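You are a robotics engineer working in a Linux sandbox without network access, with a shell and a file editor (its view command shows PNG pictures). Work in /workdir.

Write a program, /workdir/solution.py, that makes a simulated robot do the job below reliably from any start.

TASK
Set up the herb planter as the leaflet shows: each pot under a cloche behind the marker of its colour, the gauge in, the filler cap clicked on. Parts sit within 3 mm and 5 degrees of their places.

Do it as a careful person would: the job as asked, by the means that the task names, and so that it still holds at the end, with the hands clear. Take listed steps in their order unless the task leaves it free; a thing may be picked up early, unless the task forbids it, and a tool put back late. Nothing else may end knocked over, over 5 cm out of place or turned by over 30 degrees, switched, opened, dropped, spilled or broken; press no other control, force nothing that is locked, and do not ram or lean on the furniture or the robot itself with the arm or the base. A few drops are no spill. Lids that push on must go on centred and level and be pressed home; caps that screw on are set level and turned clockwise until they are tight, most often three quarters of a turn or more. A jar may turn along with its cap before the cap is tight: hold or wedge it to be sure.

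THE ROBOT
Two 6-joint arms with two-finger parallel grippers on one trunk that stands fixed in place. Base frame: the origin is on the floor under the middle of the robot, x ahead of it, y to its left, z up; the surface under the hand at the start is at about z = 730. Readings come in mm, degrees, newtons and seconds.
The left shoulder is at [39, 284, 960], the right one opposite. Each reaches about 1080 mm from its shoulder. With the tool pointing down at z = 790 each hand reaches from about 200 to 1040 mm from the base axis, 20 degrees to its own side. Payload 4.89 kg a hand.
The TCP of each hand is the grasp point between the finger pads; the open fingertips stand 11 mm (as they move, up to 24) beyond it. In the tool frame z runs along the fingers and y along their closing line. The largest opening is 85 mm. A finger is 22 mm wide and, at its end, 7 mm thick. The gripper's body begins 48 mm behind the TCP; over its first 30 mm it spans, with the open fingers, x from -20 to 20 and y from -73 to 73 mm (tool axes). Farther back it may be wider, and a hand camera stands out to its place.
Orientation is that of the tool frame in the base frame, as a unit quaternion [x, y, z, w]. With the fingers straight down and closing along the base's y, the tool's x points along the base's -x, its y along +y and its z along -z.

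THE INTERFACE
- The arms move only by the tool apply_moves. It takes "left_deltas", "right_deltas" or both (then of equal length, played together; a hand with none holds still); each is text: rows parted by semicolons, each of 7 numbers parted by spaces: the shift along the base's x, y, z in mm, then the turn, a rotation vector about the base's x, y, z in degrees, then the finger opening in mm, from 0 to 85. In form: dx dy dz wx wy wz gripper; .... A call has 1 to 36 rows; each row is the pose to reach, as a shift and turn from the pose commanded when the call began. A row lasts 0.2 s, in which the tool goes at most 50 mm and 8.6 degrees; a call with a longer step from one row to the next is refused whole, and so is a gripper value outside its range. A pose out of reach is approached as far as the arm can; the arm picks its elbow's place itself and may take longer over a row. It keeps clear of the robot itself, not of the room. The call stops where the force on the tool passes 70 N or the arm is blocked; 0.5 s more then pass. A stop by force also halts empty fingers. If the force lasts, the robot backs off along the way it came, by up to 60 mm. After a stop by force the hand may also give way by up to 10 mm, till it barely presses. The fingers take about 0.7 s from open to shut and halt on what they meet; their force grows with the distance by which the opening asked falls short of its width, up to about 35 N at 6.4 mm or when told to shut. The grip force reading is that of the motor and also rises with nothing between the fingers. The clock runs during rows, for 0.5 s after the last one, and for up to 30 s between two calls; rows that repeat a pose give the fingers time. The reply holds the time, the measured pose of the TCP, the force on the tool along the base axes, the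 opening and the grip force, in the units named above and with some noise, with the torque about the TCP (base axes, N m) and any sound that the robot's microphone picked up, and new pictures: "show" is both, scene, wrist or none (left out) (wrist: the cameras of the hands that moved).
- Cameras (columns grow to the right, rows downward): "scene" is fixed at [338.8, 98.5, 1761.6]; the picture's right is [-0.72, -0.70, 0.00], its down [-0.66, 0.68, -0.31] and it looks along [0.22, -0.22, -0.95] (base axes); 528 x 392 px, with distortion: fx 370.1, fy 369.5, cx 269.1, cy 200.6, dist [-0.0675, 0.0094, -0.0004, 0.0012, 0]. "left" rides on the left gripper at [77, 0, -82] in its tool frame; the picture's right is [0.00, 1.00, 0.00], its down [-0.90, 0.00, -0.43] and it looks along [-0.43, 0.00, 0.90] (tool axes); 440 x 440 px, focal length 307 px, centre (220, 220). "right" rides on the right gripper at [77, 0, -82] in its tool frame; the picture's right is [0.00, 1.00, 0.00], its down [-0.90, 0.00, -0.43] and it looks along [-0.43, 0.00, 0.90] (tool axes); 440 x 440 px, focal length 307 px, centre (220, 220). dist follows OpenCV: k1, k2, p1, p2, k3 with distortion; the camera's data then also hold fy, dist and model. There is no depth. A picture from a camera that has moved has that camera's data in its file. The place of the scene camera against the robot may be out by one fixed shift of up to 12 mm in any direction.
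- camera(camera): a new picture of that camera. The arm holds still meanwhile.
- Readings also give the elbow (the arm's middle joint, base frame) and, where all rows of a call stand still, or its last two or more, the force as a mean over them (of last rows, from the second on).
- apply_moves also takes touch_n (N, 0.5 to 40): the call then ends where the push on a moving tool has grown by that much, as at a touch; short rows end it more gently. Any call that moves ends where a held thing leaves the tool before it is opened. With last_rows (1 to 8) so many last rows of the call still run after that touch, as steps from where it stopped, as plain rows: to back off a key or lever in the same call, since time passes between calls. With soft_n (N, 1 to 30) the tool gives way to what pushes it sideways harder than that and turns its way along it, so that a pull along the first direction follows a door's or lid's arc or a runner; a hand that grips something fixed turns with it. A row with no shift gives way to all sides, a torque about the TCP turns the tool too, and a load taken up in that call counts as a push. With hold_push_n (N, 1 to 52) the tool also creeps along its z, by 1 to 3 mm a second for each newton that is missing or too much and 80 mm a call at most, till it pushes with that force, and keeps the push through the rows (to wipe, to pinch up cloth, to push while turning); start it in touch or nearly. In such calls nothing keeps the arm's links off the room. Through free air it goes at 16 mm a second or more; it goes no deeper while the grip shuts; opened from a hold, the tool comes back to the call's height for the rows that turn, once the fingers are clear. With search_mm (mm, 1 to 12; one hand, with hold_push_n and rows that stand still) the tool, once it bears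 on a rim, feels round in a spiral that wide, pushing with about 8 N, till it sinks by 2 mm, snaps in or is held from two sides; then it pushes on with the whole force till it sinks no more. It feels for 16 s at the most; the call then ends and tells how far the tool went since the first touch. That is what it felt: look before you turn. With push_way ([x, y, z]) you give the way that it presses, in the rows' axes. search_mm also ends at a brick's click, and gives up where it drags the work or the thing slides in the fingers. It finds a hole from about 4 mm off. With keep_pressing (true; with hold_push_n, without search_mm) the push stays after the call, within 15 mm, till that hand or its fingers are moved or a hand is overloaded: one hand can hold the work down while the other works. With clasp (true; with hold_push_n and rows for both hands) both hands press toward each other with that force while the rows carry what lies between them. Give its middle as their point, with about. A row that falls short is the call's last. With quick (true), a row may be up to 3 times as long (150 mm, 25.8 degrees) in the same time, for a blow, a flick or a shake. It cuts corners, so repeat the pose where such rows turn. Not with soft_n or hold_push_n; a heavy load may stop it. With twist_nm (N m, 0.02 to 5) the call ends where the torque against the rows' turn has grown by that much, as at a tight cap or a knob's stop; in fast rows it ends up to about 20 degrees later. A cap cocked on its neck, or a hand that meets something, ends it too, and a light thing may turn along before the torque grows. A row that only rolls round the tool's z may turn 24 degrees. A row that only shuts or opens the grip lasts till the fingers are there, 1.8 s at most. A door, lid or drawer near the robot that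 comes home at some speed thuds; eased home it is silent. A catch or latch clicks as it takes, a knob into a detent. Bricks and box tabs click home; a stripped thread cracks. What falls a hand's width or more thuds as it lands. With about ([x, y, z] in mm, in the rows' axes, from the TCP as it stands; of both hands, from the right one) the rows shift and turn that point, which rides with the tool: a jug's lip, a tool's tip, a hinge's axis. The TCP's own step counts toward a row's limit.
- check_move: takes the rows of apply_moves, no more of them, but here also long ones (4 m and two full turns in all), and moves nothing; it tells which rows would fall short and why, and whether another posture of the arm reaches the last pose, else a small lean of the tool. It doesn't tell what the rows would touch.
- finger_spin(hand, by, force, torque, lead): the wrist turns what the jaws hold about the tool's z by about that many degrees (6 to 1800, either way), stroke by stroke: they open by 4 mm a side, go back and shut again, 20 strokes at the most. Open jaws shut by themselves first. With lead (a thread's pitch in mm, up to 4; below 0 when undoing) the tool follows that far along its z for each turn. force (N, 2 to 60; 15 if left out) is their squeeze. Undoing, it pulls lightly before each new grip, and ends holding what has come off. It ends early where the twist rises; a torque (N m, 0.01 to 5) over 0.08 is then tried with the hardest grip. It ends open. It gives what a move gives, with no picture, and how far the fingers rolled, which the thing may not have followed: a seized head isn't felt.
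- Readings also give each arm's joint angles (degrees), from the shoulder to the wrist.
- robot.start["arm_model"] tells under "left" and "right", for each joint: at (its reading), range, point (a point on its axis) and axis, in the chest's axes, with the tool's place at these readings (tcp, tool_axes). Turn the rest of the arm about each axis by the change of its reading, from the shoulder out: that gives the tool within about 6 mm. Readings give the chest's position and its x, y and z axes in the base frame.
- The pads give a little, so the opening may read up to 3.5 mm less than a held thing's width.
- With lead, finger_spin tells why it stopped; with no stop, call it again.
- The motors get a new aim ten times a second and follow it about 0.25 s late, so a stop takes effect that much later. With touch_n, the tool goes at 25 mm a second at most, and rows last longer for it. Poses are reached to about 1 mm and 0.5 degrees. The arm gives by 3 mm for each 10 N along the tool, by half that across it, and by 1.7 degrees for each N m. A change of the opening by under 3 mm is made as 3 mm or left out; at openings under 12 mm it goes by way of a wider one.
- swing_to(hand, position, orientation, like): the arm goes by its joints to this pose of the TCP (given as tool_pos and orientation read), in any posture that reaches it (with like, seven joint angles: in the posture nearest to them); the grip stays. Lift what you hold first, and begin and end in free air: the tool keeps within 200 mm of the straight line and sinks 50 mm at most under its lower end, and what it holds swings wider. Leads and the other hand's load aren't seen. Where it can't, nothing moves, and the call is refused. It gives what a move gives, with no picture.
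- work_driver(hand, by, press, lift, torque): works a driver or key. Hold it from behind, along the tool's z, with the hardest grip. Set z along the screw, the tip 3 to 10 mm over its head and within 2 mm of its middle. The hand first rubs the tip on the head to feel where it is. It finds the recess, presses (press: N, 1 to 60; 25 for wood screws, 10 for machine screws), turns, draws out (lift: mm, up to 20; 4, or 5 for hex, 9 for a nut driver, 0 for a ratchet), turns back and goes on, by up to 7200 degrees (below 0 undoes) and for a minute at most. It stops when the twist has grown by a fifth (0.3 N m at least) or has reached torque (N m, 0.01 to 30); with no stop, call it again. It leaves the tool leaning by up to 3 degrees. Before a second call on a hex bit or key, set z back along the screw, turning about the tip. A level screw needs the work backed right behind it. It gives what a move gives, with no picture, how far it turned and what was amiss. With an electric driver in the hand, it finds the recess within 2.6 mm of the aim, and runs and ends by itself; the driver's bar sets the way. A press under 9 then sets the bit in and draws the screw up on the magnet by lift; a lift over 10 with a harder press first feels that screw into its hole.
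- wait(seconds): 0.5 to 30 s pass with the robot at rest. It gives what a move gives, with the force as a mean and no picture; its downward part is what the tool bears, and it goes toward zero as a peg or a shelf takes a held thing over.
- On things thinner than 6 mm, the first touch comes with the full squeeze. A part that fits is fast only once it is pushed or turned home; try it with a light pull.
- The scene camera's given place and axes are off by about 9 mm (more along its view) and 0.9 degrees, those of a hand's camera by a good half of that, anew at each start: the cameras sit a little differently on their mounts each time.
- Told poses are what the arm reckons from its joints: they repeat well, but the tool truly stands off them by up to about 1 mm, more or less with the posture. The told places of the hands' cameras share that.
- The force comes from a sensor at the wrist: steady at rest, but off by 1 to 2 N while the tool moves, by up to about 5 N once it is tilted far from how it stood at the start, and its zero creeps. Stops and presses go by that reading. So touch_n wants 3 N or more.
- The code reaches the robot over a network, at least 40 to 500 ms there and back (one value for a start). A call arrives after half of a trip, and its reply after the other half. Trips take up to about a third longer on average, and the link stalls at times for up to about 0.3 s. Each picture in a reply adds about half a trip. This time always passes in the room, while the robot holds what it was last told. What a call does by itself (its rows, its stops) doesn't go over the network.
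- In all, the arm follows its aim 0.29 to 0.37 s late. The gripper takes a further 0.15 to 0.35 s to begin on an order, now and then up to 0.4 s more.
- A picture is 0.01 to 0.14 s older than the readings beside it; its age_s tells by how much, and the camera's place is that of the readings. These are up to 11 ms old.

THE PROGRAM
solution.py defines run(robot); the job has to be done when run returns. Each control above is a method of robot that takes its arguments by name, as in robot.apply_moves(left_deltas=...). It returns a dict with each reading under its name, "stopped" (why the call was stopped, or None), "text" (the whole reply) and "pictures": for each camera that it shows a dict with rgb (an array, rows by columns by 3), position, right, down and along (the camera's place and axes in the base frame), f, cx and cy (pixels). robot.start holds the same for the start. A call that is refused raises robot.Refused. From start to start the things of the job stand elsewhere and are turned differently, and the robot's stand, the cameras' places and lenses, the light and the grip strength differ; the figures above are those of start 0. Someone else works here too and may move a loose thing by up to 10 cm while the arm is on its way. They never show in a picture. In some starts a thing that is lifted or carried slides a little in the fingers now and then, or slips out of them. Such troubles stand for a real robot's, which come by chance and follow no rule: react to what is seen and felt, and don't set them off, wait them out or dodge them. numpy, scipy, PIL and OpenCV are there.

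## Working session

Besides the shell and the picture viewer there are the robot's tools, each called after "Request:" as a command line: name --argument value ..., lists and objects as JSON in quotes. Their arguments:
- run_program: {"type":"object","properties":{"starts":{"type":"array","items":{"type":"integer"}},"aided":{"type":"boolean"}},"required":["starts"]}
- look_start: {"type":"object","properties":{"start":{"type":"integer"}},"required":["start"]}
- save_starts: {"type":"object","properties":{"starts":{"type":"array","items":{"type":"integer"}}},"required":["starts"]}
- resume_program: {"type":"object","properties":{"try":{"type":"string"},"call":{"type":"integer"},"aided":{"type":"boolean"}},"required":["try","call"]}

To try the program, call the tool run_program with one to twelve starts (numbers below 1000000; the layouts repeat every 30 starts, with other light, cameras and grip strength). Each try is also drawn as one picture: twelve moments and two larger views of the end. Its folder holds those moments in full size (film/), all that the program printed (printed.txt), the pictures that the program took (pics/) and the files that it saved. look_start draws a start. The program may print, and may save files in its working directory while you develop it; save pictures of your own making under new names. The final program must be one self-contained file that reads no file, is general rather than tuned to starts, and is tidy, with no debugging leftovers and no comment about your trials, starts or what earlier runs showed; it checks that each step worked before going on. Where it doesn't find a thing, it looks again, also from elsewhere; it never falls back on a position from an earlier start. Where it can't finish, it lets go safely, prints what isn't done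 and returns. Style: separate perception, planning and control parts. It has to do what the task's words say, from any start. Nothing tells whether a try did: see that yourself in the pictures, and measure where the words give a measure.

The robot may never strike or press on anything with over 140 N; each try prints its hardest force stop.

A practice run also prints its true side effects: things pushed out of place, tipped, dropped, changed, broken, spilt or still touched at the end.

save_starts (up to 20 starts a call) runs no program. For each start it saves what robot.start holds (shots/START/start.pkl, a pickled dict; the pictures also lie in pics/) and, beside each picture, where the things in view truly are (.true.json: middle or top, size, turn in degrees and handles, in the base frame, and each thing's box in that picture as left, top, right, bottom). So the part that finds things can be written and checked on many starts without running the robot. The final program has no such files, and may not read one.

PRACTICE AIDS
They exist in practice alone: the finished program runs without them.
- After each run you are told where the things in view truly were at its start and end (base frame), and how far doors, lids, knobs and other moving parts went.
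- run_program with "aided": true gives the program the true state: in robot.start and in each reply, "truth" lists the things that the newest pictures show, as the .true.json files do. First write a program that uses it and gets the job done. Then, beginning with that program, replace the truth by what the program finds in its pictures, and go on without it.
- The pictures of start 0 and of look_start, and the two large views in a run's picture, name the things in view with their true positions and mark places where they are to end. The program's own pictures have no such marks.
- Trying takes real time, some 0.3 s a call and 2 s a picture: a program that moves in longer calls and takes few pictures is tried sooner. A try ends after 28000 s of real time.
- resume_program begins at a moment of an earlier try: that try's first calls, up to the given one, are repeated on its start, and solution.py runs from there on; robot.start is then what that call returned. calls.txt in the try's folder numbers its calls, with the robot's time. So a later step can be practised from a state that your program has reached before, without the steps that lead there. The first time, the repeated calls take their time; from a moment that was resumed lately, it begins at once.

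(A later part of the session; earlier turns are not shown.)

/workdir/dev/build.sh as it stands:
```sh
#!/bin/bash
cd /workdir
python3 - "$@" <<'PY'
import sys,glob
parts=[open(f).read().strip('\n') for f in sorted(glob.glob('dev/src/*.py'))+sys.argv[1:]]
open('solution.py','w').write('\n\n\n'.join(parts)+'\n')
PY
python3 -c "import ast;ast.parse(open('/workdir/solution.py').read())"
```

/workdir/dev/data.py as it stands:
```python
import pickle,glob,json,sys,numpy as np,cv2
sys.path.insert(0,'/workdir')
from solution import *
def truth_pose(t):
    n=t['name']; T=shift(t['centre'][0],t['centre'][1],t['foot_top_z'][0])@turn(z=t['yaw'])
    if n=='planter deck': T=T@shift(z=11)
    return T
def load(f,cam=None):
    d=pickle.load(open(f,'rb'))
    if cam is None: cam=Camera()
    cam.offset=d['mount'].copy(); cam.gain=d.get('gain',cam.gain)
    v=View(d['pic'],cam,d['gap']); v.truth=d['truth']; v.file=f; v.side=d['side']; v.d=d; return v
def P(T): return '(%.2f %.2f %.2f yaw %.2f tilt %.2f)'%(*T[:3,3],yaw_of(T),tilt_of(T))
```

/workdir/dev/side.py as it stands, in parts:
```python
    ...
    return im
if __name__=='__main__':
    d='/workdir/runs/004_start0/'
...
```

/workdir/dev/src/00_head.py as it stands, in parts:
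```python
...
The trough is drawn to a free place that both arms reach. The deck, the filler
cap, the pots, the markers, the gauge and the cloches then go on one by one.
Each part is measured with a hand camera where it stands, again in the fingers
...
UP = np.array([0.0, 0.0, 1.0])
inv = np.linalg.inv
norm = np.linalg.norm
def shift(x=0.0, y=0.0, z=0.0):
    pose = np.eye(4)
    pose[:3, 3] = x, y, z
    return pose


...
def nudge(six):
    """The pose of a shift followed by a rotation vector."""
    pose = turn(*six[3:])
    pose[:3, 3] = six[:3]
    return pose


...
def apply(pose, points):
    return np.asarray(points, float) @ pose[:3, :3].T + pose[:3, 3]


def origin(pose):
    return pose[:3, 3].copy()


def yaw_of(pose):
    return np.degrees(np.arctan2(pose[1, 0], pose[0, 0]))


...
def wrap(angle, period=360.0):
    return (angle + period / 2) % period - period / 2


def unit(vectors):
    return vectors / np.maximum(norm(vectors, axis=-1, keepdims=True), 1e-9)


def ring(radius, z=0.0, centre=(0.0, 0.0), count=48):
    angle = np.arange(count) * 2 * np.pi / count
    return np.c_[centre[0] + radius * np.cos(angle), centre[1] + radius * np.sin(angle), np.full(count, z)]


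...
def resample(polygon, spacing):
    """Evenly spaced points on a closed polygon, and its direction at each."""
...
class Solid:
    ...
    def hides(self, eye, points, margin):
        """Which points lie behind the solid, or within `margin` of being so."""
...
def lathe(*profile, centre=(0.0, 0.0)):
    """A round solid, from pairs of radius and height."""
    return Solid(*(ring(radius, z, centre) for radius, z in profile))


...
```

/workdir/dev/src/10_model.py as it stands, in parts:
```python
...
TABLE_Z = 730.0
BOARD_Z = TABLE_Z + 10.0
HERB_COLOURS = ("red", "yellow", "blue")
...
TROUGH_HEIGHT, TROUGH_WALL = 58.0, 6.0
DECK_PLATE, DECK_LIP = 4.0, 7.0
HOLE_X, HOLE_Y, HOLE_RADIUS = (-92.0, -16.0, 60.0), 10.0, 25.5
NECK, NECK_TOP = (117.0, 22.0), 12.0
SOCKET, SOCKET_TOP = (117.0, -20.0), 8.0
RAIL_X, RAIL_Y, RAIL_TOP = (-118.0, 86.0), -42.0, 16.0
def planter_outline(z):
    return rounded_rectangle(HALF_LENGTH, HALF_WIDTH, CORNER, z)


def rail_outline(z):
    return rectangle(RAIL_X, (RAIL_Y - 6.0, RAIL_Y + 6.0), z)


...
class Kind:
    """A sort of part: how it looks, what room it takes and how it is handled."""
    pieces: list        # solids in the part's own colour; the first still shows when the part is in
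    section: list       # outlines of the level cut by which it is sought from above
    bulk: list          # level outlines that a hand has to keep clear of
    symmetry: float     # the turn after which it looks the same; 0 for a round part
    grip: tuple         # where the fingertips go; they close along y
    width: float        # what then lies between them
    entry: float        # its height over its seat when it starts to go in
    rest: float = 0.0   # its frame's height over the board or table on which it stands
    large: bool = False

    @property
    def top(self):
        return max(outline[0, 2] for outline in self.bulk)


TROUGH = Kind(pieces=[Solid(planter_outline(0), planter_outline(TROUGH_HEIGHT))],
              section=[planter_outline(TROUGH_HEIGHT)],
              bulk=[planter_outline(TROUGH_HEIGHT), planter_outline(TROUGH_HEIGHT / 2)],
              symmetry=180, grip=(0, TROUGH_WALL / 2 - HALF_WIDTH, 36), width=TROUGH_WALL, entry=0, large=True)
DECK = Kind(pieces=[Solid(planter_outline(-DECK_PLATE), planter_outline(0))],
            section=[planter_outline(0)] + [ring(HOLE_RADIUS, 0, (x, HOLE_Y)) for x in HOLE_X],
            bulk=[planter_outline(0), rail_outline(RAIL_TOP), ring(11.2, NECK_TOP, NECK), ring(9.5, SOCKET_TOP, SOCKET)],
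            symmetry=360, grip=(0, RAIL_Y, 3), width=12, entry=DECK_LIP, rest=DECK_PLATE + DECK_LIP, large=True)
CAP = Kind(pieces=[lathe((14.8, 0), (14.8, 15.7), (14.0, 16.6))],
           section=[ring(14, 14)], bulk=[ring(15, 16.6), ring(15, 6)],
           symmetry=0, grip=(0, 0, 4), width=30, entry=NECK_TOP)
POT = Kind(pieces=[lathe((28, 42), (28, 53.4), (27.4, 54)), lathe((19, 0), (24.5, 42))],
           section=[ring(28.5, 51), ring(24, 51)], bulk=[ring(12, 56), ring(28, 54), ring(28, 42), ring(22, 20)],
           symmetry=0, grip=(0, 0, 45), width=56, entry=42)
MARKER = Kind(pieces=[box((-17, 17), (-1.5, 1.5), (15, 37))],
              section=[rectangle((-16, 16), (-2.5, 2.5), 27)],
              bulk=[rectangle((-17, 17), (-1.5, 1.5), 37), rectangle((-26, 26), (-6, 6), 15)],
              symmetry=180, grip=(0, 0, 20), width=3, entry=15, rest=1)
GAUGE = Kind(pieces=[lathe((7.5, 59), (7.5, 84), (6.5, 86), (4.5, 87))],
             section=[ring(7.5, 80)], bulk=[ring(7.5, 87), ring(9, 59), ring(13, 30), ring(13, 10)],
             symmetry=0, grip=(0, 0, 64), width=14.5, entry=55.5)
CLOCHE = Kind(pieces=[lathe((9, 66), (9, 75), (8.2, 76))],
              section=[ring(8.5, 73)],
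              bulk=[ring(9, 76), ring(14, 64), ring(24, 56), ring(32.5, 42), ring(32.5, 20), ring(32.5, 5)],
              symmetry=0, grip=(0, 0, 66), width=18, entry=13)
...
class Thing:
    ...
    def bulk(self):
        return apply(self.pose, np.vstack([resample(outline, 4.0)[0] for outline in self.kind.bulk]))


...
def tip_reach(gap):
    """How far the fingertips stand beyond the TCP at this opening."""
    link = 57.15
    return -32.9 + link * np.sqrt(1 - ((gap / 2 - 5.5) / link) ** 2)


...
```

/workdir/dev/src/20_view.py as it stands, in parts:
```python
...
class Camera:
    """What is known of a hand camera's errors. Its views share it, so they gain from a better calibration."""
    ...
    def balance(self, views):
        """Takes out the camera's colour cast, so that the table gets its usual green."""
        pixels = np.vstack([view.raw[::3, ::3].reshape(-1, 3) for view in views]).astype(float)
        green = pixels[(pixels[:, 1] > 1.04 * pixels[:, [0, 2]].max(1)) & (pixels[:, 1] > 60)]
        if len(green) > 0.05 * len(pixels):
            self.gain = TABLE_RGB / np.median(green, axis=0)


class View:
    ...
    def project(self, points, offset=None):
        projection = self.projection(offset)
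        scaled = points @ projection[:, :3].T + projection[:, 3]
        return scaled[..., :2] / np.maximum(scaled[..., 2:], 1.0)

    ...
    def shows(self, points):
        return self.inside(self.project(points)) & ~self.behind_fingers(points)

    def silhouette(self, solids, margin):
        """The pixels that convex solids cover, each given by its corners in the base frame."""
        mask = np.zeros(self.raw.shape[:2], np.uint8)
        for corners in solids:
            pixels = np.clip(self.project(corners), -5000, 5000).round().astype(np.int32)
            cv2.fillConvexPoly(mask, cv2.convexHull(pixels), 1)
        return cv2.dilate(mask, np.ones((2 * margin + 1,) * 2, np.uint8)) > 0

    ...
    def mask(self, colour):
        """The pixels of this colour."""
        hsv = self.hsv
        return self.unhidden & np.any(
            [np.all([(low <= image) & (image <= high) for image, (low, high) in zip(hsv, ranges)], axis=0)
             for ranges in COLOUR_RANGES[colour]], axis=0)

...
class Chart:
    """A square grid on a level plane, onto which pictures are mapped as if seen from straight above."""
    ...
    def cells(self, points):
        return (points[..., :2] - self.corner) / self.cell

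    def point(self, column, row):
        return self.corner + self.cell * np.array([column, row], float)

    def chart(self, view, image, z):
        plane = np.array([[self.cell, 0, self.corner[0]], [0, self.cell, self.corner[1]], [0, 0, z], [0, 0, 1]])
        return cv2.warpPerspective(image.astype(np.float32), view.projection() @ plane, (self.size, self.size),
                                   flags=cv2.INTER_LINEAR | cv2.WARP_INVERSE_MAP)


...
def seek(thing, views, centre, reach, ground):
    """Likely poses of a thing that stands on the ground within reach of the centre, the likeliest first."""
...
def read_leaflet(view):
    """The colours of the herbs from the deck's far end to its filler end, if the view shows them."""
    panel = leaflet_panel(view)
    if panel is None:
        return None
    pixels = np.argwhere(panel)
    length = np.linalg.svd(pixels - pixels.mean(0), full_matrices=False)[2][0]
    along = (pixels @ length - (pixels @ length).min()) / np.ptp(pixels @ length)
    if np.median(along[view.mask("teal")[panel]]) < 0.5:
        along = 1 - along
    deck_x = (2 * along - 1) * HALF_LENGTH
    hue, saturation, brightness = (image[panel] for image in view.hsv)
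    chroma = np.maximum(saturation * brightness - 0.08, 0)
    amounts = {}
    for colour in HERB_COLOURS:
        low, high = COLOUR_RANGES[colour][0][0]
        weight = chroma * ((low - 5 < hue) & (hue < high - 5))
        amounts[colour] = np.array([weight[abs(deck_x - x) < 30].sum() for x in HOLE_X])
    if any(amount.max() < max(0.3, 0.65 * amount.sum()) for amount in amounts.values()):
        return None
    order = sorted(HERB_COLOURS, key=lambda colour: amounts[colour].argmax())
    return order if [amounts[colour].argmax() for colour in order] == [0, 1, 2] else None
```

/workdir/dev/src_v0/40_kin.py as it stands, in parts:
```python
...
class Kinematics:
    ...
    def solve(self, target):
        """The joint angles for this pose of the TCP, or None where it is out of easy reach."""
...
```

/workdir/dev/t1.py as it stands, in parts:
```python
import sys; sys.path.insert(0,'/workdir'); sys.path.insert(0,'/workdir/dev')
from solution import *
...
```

```bash
cd /workdir; python3 - <<'E'
s=open('dev/src/10_model.py').read()
s=s.replace('''    large: bool = False
''','''    large: bool = False
    black: tuple = ()   # its black solids
''')
s=s.replace('''GAUGE = Kind(pieces=[lathe((7.5, 59), (7.5, 84), (6.5, 86), (4.5, 87))],
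''','''GAUGE = Kind(pieces=[lathe((7.5, 59), (7.5, 84), (6.5, 86), (4.5, 87))],
             black=(lathe((9, 55.5), (9, 59)), lathe((3.6, 0), (4.65, 1.5), (4.65, 55.5))),
''')
s=s.replace('''    @property
    def top(self):
        return max(outline[0, 2] for outline in self.bulk)
''','''    @property
    def solids(self):
        return [*self.pieces, *self.black]
''')
open('dev/src/10_model.py','w').write(s)
E
cat > dev/src/25_fit.py <<'E'
# =============================================================================
# Perception: fitting shapes to the edges in pictures
# =============================================================================

@dataclass
class Edges:
    """Points on the edges of a shape, with the edges' directions and outward sides."""
    points: np.ndarray
    along: np.ndarray
    outward: np.ndarray
    cue: str = "rgb"

    def where(self, keep):
        return Edges(self.points[keep], self.along[keep], self.outward[keep], self.cue)

    def moved(self, pose):
        return Edges(apply(pose, self.points), self.along @ pose[:3, :3].T, self.outward @ pose[:3, :3].T, self.cue)

    def facing(self, eye):
        """How squarely the wall under each point faces the eye."""
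        return (unit(eye - self.points) * self.outward).sum(1)

    def unhidden(self, eye, solids, pose=np.eye(4)):
        """The points that solids at this pose leave in sight."""
        eye, probes = apply(inv(pose), eye), apply(inv(pose), self.points + 1.4 * self.outward)
        keep = np.ones(len(probes), bool)
        for solid in solids:
            keep &= ~solid.hides(eye, probes, 0.5)
        return self.where(keep)


def level_edges(polygon, spacing, cue="rgb"):
    """The edges of a level polygon whose corners run anticlockwise."""
    points, along = resample(polygon, spacing)
    return Edges(points, along, np.cross(along, UP), cue)


def line_edges(start, end, count, outward, cue="rgb"):
    start, end = np.array(start, float), np.array(end, float)
    points = start + (np.arange(count)[:, None] + 0.5) / count * (end - start)
    return Edges(points, np.tile(unit(end - start), (count, 1)), np.tile(np.array(outward, float), (count, 1)), cue)


def outline_edges(solid, eye, cue, spacing=1.5):
    """The outline of a solid as it shows from the eye."""
    sight = unit(solid.corners.mean(0) - eye)
    rays = solid.corners - eye
    flat = 1000 * rays @ np.linalg.svd(sight[None])[2][1:].T / (rays @ sight)[:, None]
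    hull = solid.corners[cv2.convexHull(flat.astype(np.float32), returnPoints=False).ravel()]
    points, along = resample(hull, spacing)
    outward = unit(np.cross(along, points - eye))
    outward *= np.sign(((points - hull.mean(0)) * outward).sum(1))[:, None]
    return Edges(points, along, outward, cue)


def part_edges(thing, eye, seated=False, held=False):
    kind = thing.kind
    result = [outline_edges(solid, eye, thing.colour) for solid in kind.pieces[:1 if seated else None]]
    if held:
        result += [outline_edges(solid, eye, "dark") for solid in kind.black[1:]]
    return [edges.unhidden(eye, kind.solids) for edges in result]


def trough_edges(eye):
    rim = level_edges(planter_outline(TROUGH_HEIGHT), 4.0, "white")
    return [rim.where(rim.facing(eye) < 0.0)]


def deck_edges(eye, seated):
    outline = level_edges(planter_outline(0), 6.0)
    x, y = outline.points[:, 0], outline.points[:, 1]
    behind_rail = (y < -50) & (x > RAIL_X[0] - 25) & (x < RAIL_X[1] + 25) & (eye[1] > RAIL_Y + 0.25 * eye[2])
    rail = level_edges(rail_outline(RAIL_TOP), 8.0)
    result = [outline.where((outline.facing(eye) < 0.05) & ~behind_rail), rail.where(rail.facing(eye) > 0.15),
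              level_edges(ring(7.65, NECK_TOP, NECK), 2.5, "dark"),
              level_edges(ring(5.2, SOCKET_TOP, SOCKET), 2.0, "dark")]
    if seated:
        seam = level_edges(planter_outline(-DECK_PLATE), 6.0, "dark")
        result.append(seam.where(seam.facing(eye) > 0.15))
    for hole_x in HOLE_X:
        hole = level_edges(ring(HOLE_RADIUS, 0.0, (hole_x, HOLE_Y)), 4.0)
        result.append(hole.where(hole.facing(eye) > -0.05))
        for side in (-1, 1):
            slot_x, slot_y = hole_x + 6.2 * side, RAIL_Y + 1.7 * side
            result += [line_edges((hole_x - 4.5, slot_y, RAIL_TOP), (hole_x + 4.5, slot_y, RAIL_TOP),
                                  5, (0, side, 0), "dark"),
                       line_edges((slot_x, RAIL_Y - 0.8, RAIL_TOP), (slot_x, RAIL_Y + 0.8, RAIL_TOP),
                                  3, (side, 0, 0), "dark")]
    return result


def finger_edges(gap):
    """The edges of the pads of the open fingers, in the tool frame."""
    tip = tip_reach(gap)
    result = []
    for side in (-1, 1):
        y = side * gap / 2
        result += [line_edges((-10.7, y, tip - 33), (-10.7, y, tip - 9), 16, (-1, 0, 0), "dark"),
                   line_edges((-5, y, tip), (5, y, tip), 10, (0, 0, 1), "dark"),
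                   line_edges((11.2, y + side * 1.4, tip - 34), (11.2, y + side * 1.4, tip - 9), 10,
                              (0, side, 0), "dark"),
                   line_edges((11.2, y + side * 1.5, tip - 3.3), (11.2, y + side * 5.5, tip - 3.3), 6, (0, 0, 1))]
    return result


class Matches:
    """Where a picture shows the edges of a shape, each point sought within `reach` pixels across its edge."""
    STEP = 0.25

    def __init__(self, view, groups, pose, reach):
        self.view, self.sought = view, 0
        found = [(np.zeros((0, 3)), np.zeros((0, 2)), np.zeros((0, 2)))]
        for cue in sorted({edges.cue for edges in groups}):
            points, along, outward = (np.vstack([getattr(edges, name) for edges in groups if edges.cue == cue])
                                      for name in ("points", "along", "outward"))
            if len(points):
                self.sought += len(points)
                found.append(self._seek(Edges(points, along, outward, cue), pose, reach))
        self.points, self.pixels, self.normals = (np.vstack(column) for column in zip(*found))

    def _seek(self, edges, pose, reach):
        pixels, ahead, outside = (self.view.project(apply(pose, edges.points + 0.1 * way))
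                                  for way in (0, edges.along, edges.outward))
        along = unit(ahead - pixels)
        normals = along[:, ::-1] * [-1, 1]
        normals *= np.where((normals * (outside - pixels)).sum(1) < 0, -1, 1)[:, None]
        offsets = np.arange(-reach - 1.5, reach + 1.51, self.STEP)
        image, profile = self.view.cue(edges.cue), 0
        for aside in (-0.8, 0.0, 0.8):
            grid = ((pixels + aside * along)[:, None] + offsets[:, None] * normals[:, None]).astype(np.float32)
            profile = profile + cv2.remap(image, grid[..., 0], grid[..., 1], cv2.INTER_CUBIC,
                                          borderMode=cv2.BORDER_REPLICATE) / 3
        slope = gaussian_filter1d(profile, 2.4, axis=1, order=1, mode="nearest") / self.STEP
        slope = norm(slope, axis=2) / 1.5 if edges.cue == "rgb" else -slope
        middle = slope[:, 1:-1]
        peaks = (middle >= slope[:, :-2]) & (middle > slope[:, 2:]) & (abs(offsets[1:-1]) <= reach)
        best = np.where(peaks, middle * np.exp(-0.5 * (offsets[1:-1] / reach) ** 2), 0).argmax(1)
        rows = np.arange(len(best))
        before, peak, after = (slope[rows, best + k] for k in range(3))
        place = offsets[best + 1] + self.STEP * 0.5 * (before - after) / np.minimum(before - 2 * peak + after, -1e-6)
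        good = peaks[rows, best] & (peak > 4.0)
        return edges.points[good], (pixels + place[:, None] * normals)[good], normals[good]

    def errors(self, pose, offset=None):
        return ((self.view.project(apply(pose, self.points), offset) - self.pixels) * self.normals).sum(1)


def match_shape(view, shape, pose, reach):
    """`shape` gives the edges that show from an eye, both in the shape's frame."""
    groups = shape(apply(inv(pose), view.eye))
    return Matches(view, [edges.where(view.shows(apply(pose, edges.points))) for edges in groups], pose, reach)


@dataclass
class Fit:
    pose: np.ndarray
    share: float    # of the edge points in view, how many were found where the pose puts them
    count: int

    @property
    def good(self):
        return self.share > 0.55 and self.count >= 15


def fit_shape(shape, views, guess, leeway, reach=8.0, pivot=(0, 0, 0)):
    """The pose near `guess` at which a shape's edges lie on those in the pictures.

    `leeway` tells how far the shape is expected to shift along its own axes and to turn about them at the pivot.
    """
    change, leeway = np.zeros(6), np.array(leeway, float)
    before, after = guess @ shift(*pivot), inv(shift(*pivot))

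    def errors(six):
        return np.concatenate([match.errors(before @ nudge(six) @ after) for match in matches])

    for span in [span for span in (14, 8, 5, 3, 2, 1.5) if span <= reach]:
        matches = [match_shape(view, shape, before @ nudge(change) @ after, span) for view in views]
        for _ in range(4):
            error = errors(change)
            slopes = np.array([(errors(change + 0.01 * axis) - error) / 0.01 for axis in np.eye(6)]).T
            weight = 1 / (1 + (error / (0.3 * span)) ** 2)
            change = change - np.linalg.solve(slopes.T @ (weight[:, None] * slopes) + np.diag(leeway ** -2),
                                              slopes.T @ (weight * error) + change / leeway ** 2)
    count = int((abs(errors(change)) < 1.0).sum())
    return Fit(before @ nudge(change) @ after, count / max(1, sum(match.sought for match in matches)), count)


def seek_fingers(view):
    """A first calibration of a hand camera, from where the open fingers show."""
    light = cv2.GaussianBlur(np.log(view.raw.mean(2) + 20), (0, 0), 1.5)
    groups = [edges for edges in finger_edges(view.gap) if edges.cue == "dark"]
    points = np.vstack([edges.points for edges in groups])
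    outward = np.vstack([edges.outward for edges in groups])
    steps = np.arange(-14.0, 14.1, 1.0)
    trials = np.array(list(itertools.product(steps, steps, steps[::2])))
    moved = trials @ view.told[:3, :3].T

    def brightness(side):
        pixels = view.project(apply(view.tool, points + side * outward)[None] - moved[:, None], np.zeros(6))
        pixels = pixels.astype(np.float32)
        return cv2.remap(light, pixels[..., 0], pixels[..., 1], cv2.INTER_LINEAR, borderMode=cv2.BORDER_REPLICATE)

    contrast = np.minimum(brightness(1.0) - brightness(-1.0), 0.5).sum(1)
    view.camera.offset = np.r_[trials[contrast.argmax()], 0, 0, 0]
    calibrate([view], reaches=(5, 3, 2, 1.5))


def calibrate(views, shape=None, pose=np.eye(4), reaches=(5, 3, 2, 1.5)):
    """Refines a camera's offset from views of its open fingers and, if given, of a shape at rest.

    Returns the share of the shape's edges that then fit.
    """
    camera = views[0].camera
    leeway = np.array([10, 10, 10, 0.5, 0.5, 0.5, 10, 10, 3, 0.3, 0.3, 3])
    finger_weight = (0.6 if shape else 1.0) / np.sqrt(len(views))

    def errors(values):
        return np.concatenate([finger_weight * match.errors(match.view.tool, values[:6]) for match in fingers]
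                              + [match.errors(pose @ nudge(values[6:]), values[:6]) for match in others]
                              + [0.3 * values / leeway])

    for reach in reaches:
        fingers = [Matches(view, finger_edges(view.gap), view.tool, reach) for view in views]
        others = [match_shape(view, shape, pose, reach) for view in views if shape]
        values = least_squares(errors, np.r_[camera.offset, np.zeros(6)], loss="cauchy", f_scale=0.25 * reach).x
        camera.offset, pose = values[:6], pose @ nudge(values[6:])
    return sum((abs(match.errors(pose)) < 1.0).sum() for match in others) / max(1, sum(m.sought for m in others))
E
cat > dev/src/30_scene.py <<'E'
# =============================================================================
# Perception: the things on the table
# =============================================================================

WORK_CENTRE, WORK_REACH = (650.0, -170.0), 780.0


@dataclass
class Hold:
    """A thing in the fingers."""
    thing: Thing
    grasp: np.ndarray   # the tool's pose in the thing's frame
    bias: np.ndarray    # what the picture's fit was off by while the thing's pose was still known
    home: np.ndarray    # where the thing stood


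class Scene:
    """What is known of the table and the parts."""

    def __init__(self):
        self.trough = Thing("the trough", TROUGH, "beige")
        self.deck = Thing("the deck", DECK, "grey", shift(z=TROUGH_HEIGHT + DECK_PLATE))
        self.cap = Thing("the filler cap", CAP, "teal", shift(*NECK))
        self.pots = [Thing(f"the {colour} pot", POT, colour) for colour in HERB_COLOURS]
        self.markers = [Thing(f"the {colour} marker", MARKER, colour) for colour in HERB_COLOURS]
        self.gauge = Thing("the gauge", GAUGE, "white", shift(*SOCKET, SOCKET_TOP - GAUGE.entry))
        self.cloches = [Thing(f"cloche {number}", CLOCHE, "green") for number in (1, 2, 3)]
        self.chart = Chart(WORK_CENTRE, WORK_REACH, 5.0)
        self.table_outline = None
        self.arrange(HERB_COLOURS)

    def arrange(self, colours):
        """Gives the herbs their places, in this order toward the filler end."""
        for things in (self.pots, self.markers):
            things.sort(key=lambda thing: colours.index(thing.colour))
        for x, pot, marker, cloche in zip(HOLE_X, self.pots, self.markers, self.cloches):
            pot.place = shift(x, HOLE_Y, -POT.entry)
            marker.place = shift(x, RAIL_Y, RAIL_TOP - MARKER.entry)
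            cloche.place = shift(x, HOLE_Y, 0)

    @property
    def parts(self):
        """What goes onto the deck, in the order of the leaflet."""
        return [self.cap, *self.pots, *self.markers, self.gauge, *self.cloches]

    @property
    def things(self):
        return [self.trough, self.deck, *self.parts]

    def others(self, thing):
        return [other for other in self.things if other is not thing and other.pose is not None]

    def obstacles(self, thing):
        """Points on all other things."""
        return np.vstack([other.bulk() for other in self.others(thing)] + [np.zeros((1, 3))])

    def base_of(self, thing):
        return self.trough if thing is self.deck else self.deck

    def set_pose(self, thing, pose):
        """Notes a thing's pose; what is built together with it moves along."""
        if thing.pose is not None and self.deck.done and thing in (self.trough, self.deck):
            change = pose @ inv(thing.pose)
            for other in self.others(thing):
                if other.done or other is self.trough:
                    other.pose = change @ other.pose
        thing.pose = pose

    # ---- shapes ----

    def edges(self, thing, eye, held):
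        if thing is self.trough:
            return trough_edges(eye)
        if thing is not self.deck:
            return part_edges(thing, eye, thing.done, held)
        riders = [(part, inv(thing.pose) @ part.pose) for part in self.parts if part.done]
        groups = deck_edges(eye, thing.done)
        for part, pose in riders:
            if part.kind in (CAP, POT):
                groups += [edges.moved(pose).where(slice(None, None, 3))
                           for edges in part_edges(part, apply(inv(pose), eye), seated=True)]
        for part, pose in riders:
            groups = [edges.unhidden(eye, part.kind.solids, pose) for edges in groups]
        return groups

    def shape(self, thing, pose, hold=None):
        """A thing's edges as a function of the eye, less what other things hide when it is at about this pose."""
        screens = [(other.kind.solids, other.pose) for other in self.others(thing)
                   if not other.kind.large and not (other.done and thing is self.deck)
                   and norm(origin(other.pose) - origin(pose)) < (260 if thing.kind.large else 130)]
        if hold is not None:
            screens.append((hold[0].kind.solids, hold[1]))

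        def edges_from(eye):
            groups = self.edges(thing, eye, False)
            for solids, screen in screens:
                groups = [edges.unhidden(eye, solids, inv(pose) @ screen) for edges in groups]
            return groups
        return edges_from

    # ---- measuring ----

    def fit(self, thing, views, guess, hold=None, reach=8.0):
        """Fits a thing that stands on its support."""
        kind = thing.kind
        held = None if hold is None else (hold.thing, views[-1].tool @ inv(hold.grasp))
        shape = self.shape(thing, guess, held)
        yaw = 5.0 if kind.symmetry else 0.01
        if thing is self.deck and not thing.done:
            return fit_shape(shape, views, guess, (8, 8, 3, 0.5, 0.5, yaw), reach)
        if not thing.done and kind in (CAP, POT, CLOCHE):
            guess = fit_shape(shape, views, guess, (8, 8, 4, 0.01, 0.01, yaw), reach).pose
            level = min((TABLE_Z, BOARD_Z), key=lambda z: abs(z - guess[2, 3]))
            guess = shift(z=level - guess[2, 3]) @ guess
        return fit_shape(shape, views, guess, (8, 8, 0.01, 0.01, 0.01, yaw), reach)

    def measure(self, thing, views, hold=None):
        """Measures a thing where it was last seen; tells whether it is there."""
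        fit = self.fit(thing, views, thing.pose, hold)
        if fit.good:
            self.set_pose(thing, fit.pose)
        return fit.good

    def find(self, thing, views, centre=WORK_CENTRE, reach=WORK_REACH, hold=None):
        """Seeks a thing within reach of the centre; tells whether it was found."""
        ground = TABLE_Z if thing is self.trough else BOARD_Z
        if thing.done and thing is self.deck:
            ground = thing.pose[2, 3] - DECK.rest
        rated = []
        for guess, score in seek(thing, views, centre, reach, ground):
            if not self.plausible(thing, guess) or (rated and score < 0.6 * rated[0][1]):
                continue
            section = apply(guess, thing.kind.section[0])
            nearest = sorted(views, key=lambda view: norm(view.eye - origin(guess)) - 500 * view.shows(section).mean())
            fit = max((self.fit(thing, [view], guess, hold, 14 if thing.kind.large else 5) for view in nearest[:2]),
                      key=lambda fit: fit.share * fit.good)
            if fit.good:
                rated.append((fit.pose, score, fit.share))
        if rated:
            self.set_pose(thing, max(rated, key=lambda entry: entry[1] + entry[2])[0])
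        return bool(rated)

    def plausible(self, thing, pose):
        """Whether a thing may stand at this pose: on the table, and not in another's place."""
        if cv2.pointPolygonTest(self.table_outline, tuple(map(float, pose[:2, 3])), False) < 0:
            return False
        if thing.kind.large:
            return True
        return all(norm((other.bulk() - origin(pose))[:, :2], axis=1).min() > 13
                   for other in self.others(thing) if not other.kind.large and other.kind is not MARKER)

    def map_table(self, views):
        green = sum(self.chart.chart(view, view.mask("table"), TABLE_Z) for view in views) > 0.5
        solid = cv2.morphologyEx(green.astype(np.uint8), cv2.MORPH_OPEN, np.ones((7, 7), np.uint8))
        contours = cv2.findContours(solid, cv2.RETR_EXTERNAL, cv2.CHAIN_APPROX_SIMPLE)[0]
        if contours:
            hull = cv2.convexHull(max(contours, key=cv2.contourArea))[:, 0]
            self.table_outline = self.chart.point(*hull.T).astype(np.float32)

    def room(self, views):
        """For each cell of the chart, the distance to whatever is neither bare table nor the trough."""
        bare, seen, covered = (np.zeros((self.chart.size,) * 2, bool) for _ in range(3))
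        for view in views:
            trough = view.silhouette([apply(self.trough.pose, TROUGH.pieces[0].corners)], 5)
            bare |= self.chart.chart(view, view.mask("table") & ~trough, TABLE_Z) > 0.5
            seen |= self.chart.chart(view, view.unhidden & ~trough, TABLE_Z) > 0.5
            covered |= self.chart.chart(view, trough, TABLE_Z) > 0.5
        free = cv2.medianBlur((bare | (covered & ~seen)).astype(np.uint8), 3)
        columns, rows = np.clip(self.chart.cells(self.obstacles(self.trough)), 0, self.chart.size - 1).astype(int).T
        free[rows, columns] = 0
        inside, outside = (cv2.distanceTransform(mask, cv2.DIST_L2, 5) for mask in (free, 1 - free))
        return self.chart.cell * (inside - outside)

    def fit_held(self, hold, view):
        """Where a held thing shows; it can have slid only between the pads."""
        thing = hold.thing
        guess = view.tool @ inv(hold.grasp) @ inv(hold.bias)
        leeway = (3, 1, 3, 1, 3, 0.5) if thing.kind.large else (3, 0.5, 3, 0.3, 4, 0.01)
        return fit_shape(lambda eye: self.edges(thing, eye, True), [view], guess, leeway, pivot=thing.kind.grip)
E
python3 - <<'E'
s=open('/workdir/dev/src/20_view.py').read()
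s=s.replace("        return self.corner + self.cell * np.array([column, row], float)","        return self.corner + self.cell * np.stack([column, row], axis=-1)")
open('/workdir/dev/src/20_view.py','w').write(s)
E
dev/build.sh; cat > dev/t_find.py <<'E'
import sys; sys.path.insert(0,'/workdir/dev')
from data import *
import time
def tname(th):
    if th.kind is POT or th.kind is MARKER: return lambda n: n.startswith(th.colour) and n.endswith(th.name.split()[-1])
    return lambda n: n.endswith('cloche' if th.kind is CLOCHE else th.name.split()[-1])
if __name__=='__main__':
  for r in sorted(glob.glob('/workdir/runs/012*')):
    vs=[]
    for ks in (range(4),range(4,8)):
        cam=Camera(); g=[load(r+'/s%d.pkl'%k,cam) for k in ks]; cam.balance(g); vs+=g
    tr={(t['name'],tuple(t['centre'])):t for v in vs for t in v.truth}
    out=[]; t0=time.time(); sc=Scene(); sc.map_table(vs)
    for th in sc.things:
        T=[truth_pose(t) for t in tr.values() if tname(th)(t['name'])]
        if not sc.find(th,vs): out.append(th.name+' MISSING'); continue
        p=th.pose; t=min(T,key=lambda t:norm(origin(t)-origin(p))); d=origin(p)-origin(t)
        out.append('%s %.0f%s%s'%(th.name[4:] if th.name[:3]=='the' else th.name,norm(d[:2]),'/%d'%wrap(yaw_of(p)-yaw_of(t),th.kind.symmetry) if th.kind.symmetry else '',' z%d'%d[2] if abs(d[2])>2 else ''))
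    print(r[-3:],' | '.join(out),'%.1fs'%(time.time()-t0))
E
python3 dev/t_find.py
```

```text
101 trough 3/0 | deck 2/0 | filler cap 2 | red pot 3 | yellow pot 2 | blue pot 2 | red marker 1/1 | yellow marker 2/0 | blue marker 2/-1 | gauge 2 | cloche 1 4 | cloche 2 3 | cloche 3 2 6.7s
103 trough 3/0 | deck 2/0 | filler cap 2 | red pot 5 | yellow pot 3 | blue pot 3 | red marker 2/0 | yellow marker 3/0 | blue marker 1/0 | gauge 1 | cloche 1 4 | cloche 2 2 | cloche 3 3 6.6s
109 trough 2/0 | deck 1/0 | filler cap 2 | red pot 1 | yellow pot 2 | blue pot 1 | red marker 2/0 | yellow marker 1/0 | blue marker 1/1 | gauge 2 | cloche 1 1 | cloche 2 1 | cloche 3 0 7.6s
111 trough 1/0 | deck 0/0 | filler cap 0 | red pot 1 | yellow pot 1 | blue pot 1 | the red marker MISSING | yellow marker 1/3 | blue marker 0/0 | gauge 1 | cloche 1 1 | cloche 2 2 | cloche 3 1 7.2s
116 trough 0/0 | deck 3/0 | filler cap 4 | red pot 2 | yellow pot 0 | blue pot 2 | the red marker MISSING | yellow marker 4/0 | blue marker 3/1 | gauge 4 | cloche 1 0 | cloche 2 0 | cloche 3 0 6.5s
119 trough 3/0 | deck 1/0 | filler cap 1 | red pot 1 | yellow pot 1 | blue pot 1 | red marker 1/0 | yellow marker 1/2 | blue marker 0/0 | gauge 0 | cloche 1 0 | cloche 2 0 | cloche 3 1 6.7s
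122 trough 2/0 | deck 2/0 | filler cap 3 | red pot 5 | yellow pot 8 | blue pot 5 | the red marker MISSING | yellow marker 2/1 | blue marker 2/0 | gauge 2 | cloche 1 6 | cloche 2 4 | cloche 3 3 6.4s
125 trough 3/0 | deck 1/0 | filler cap 1 | red pot 7 | yellow pot 6 | blue pot 6 | the red marker MISSING | yellow marker 1/0 | blue marker 1/1 | gauge 1 | cloche 1 5 | cloche 2 4 | cloche 3 6 6.3s
```

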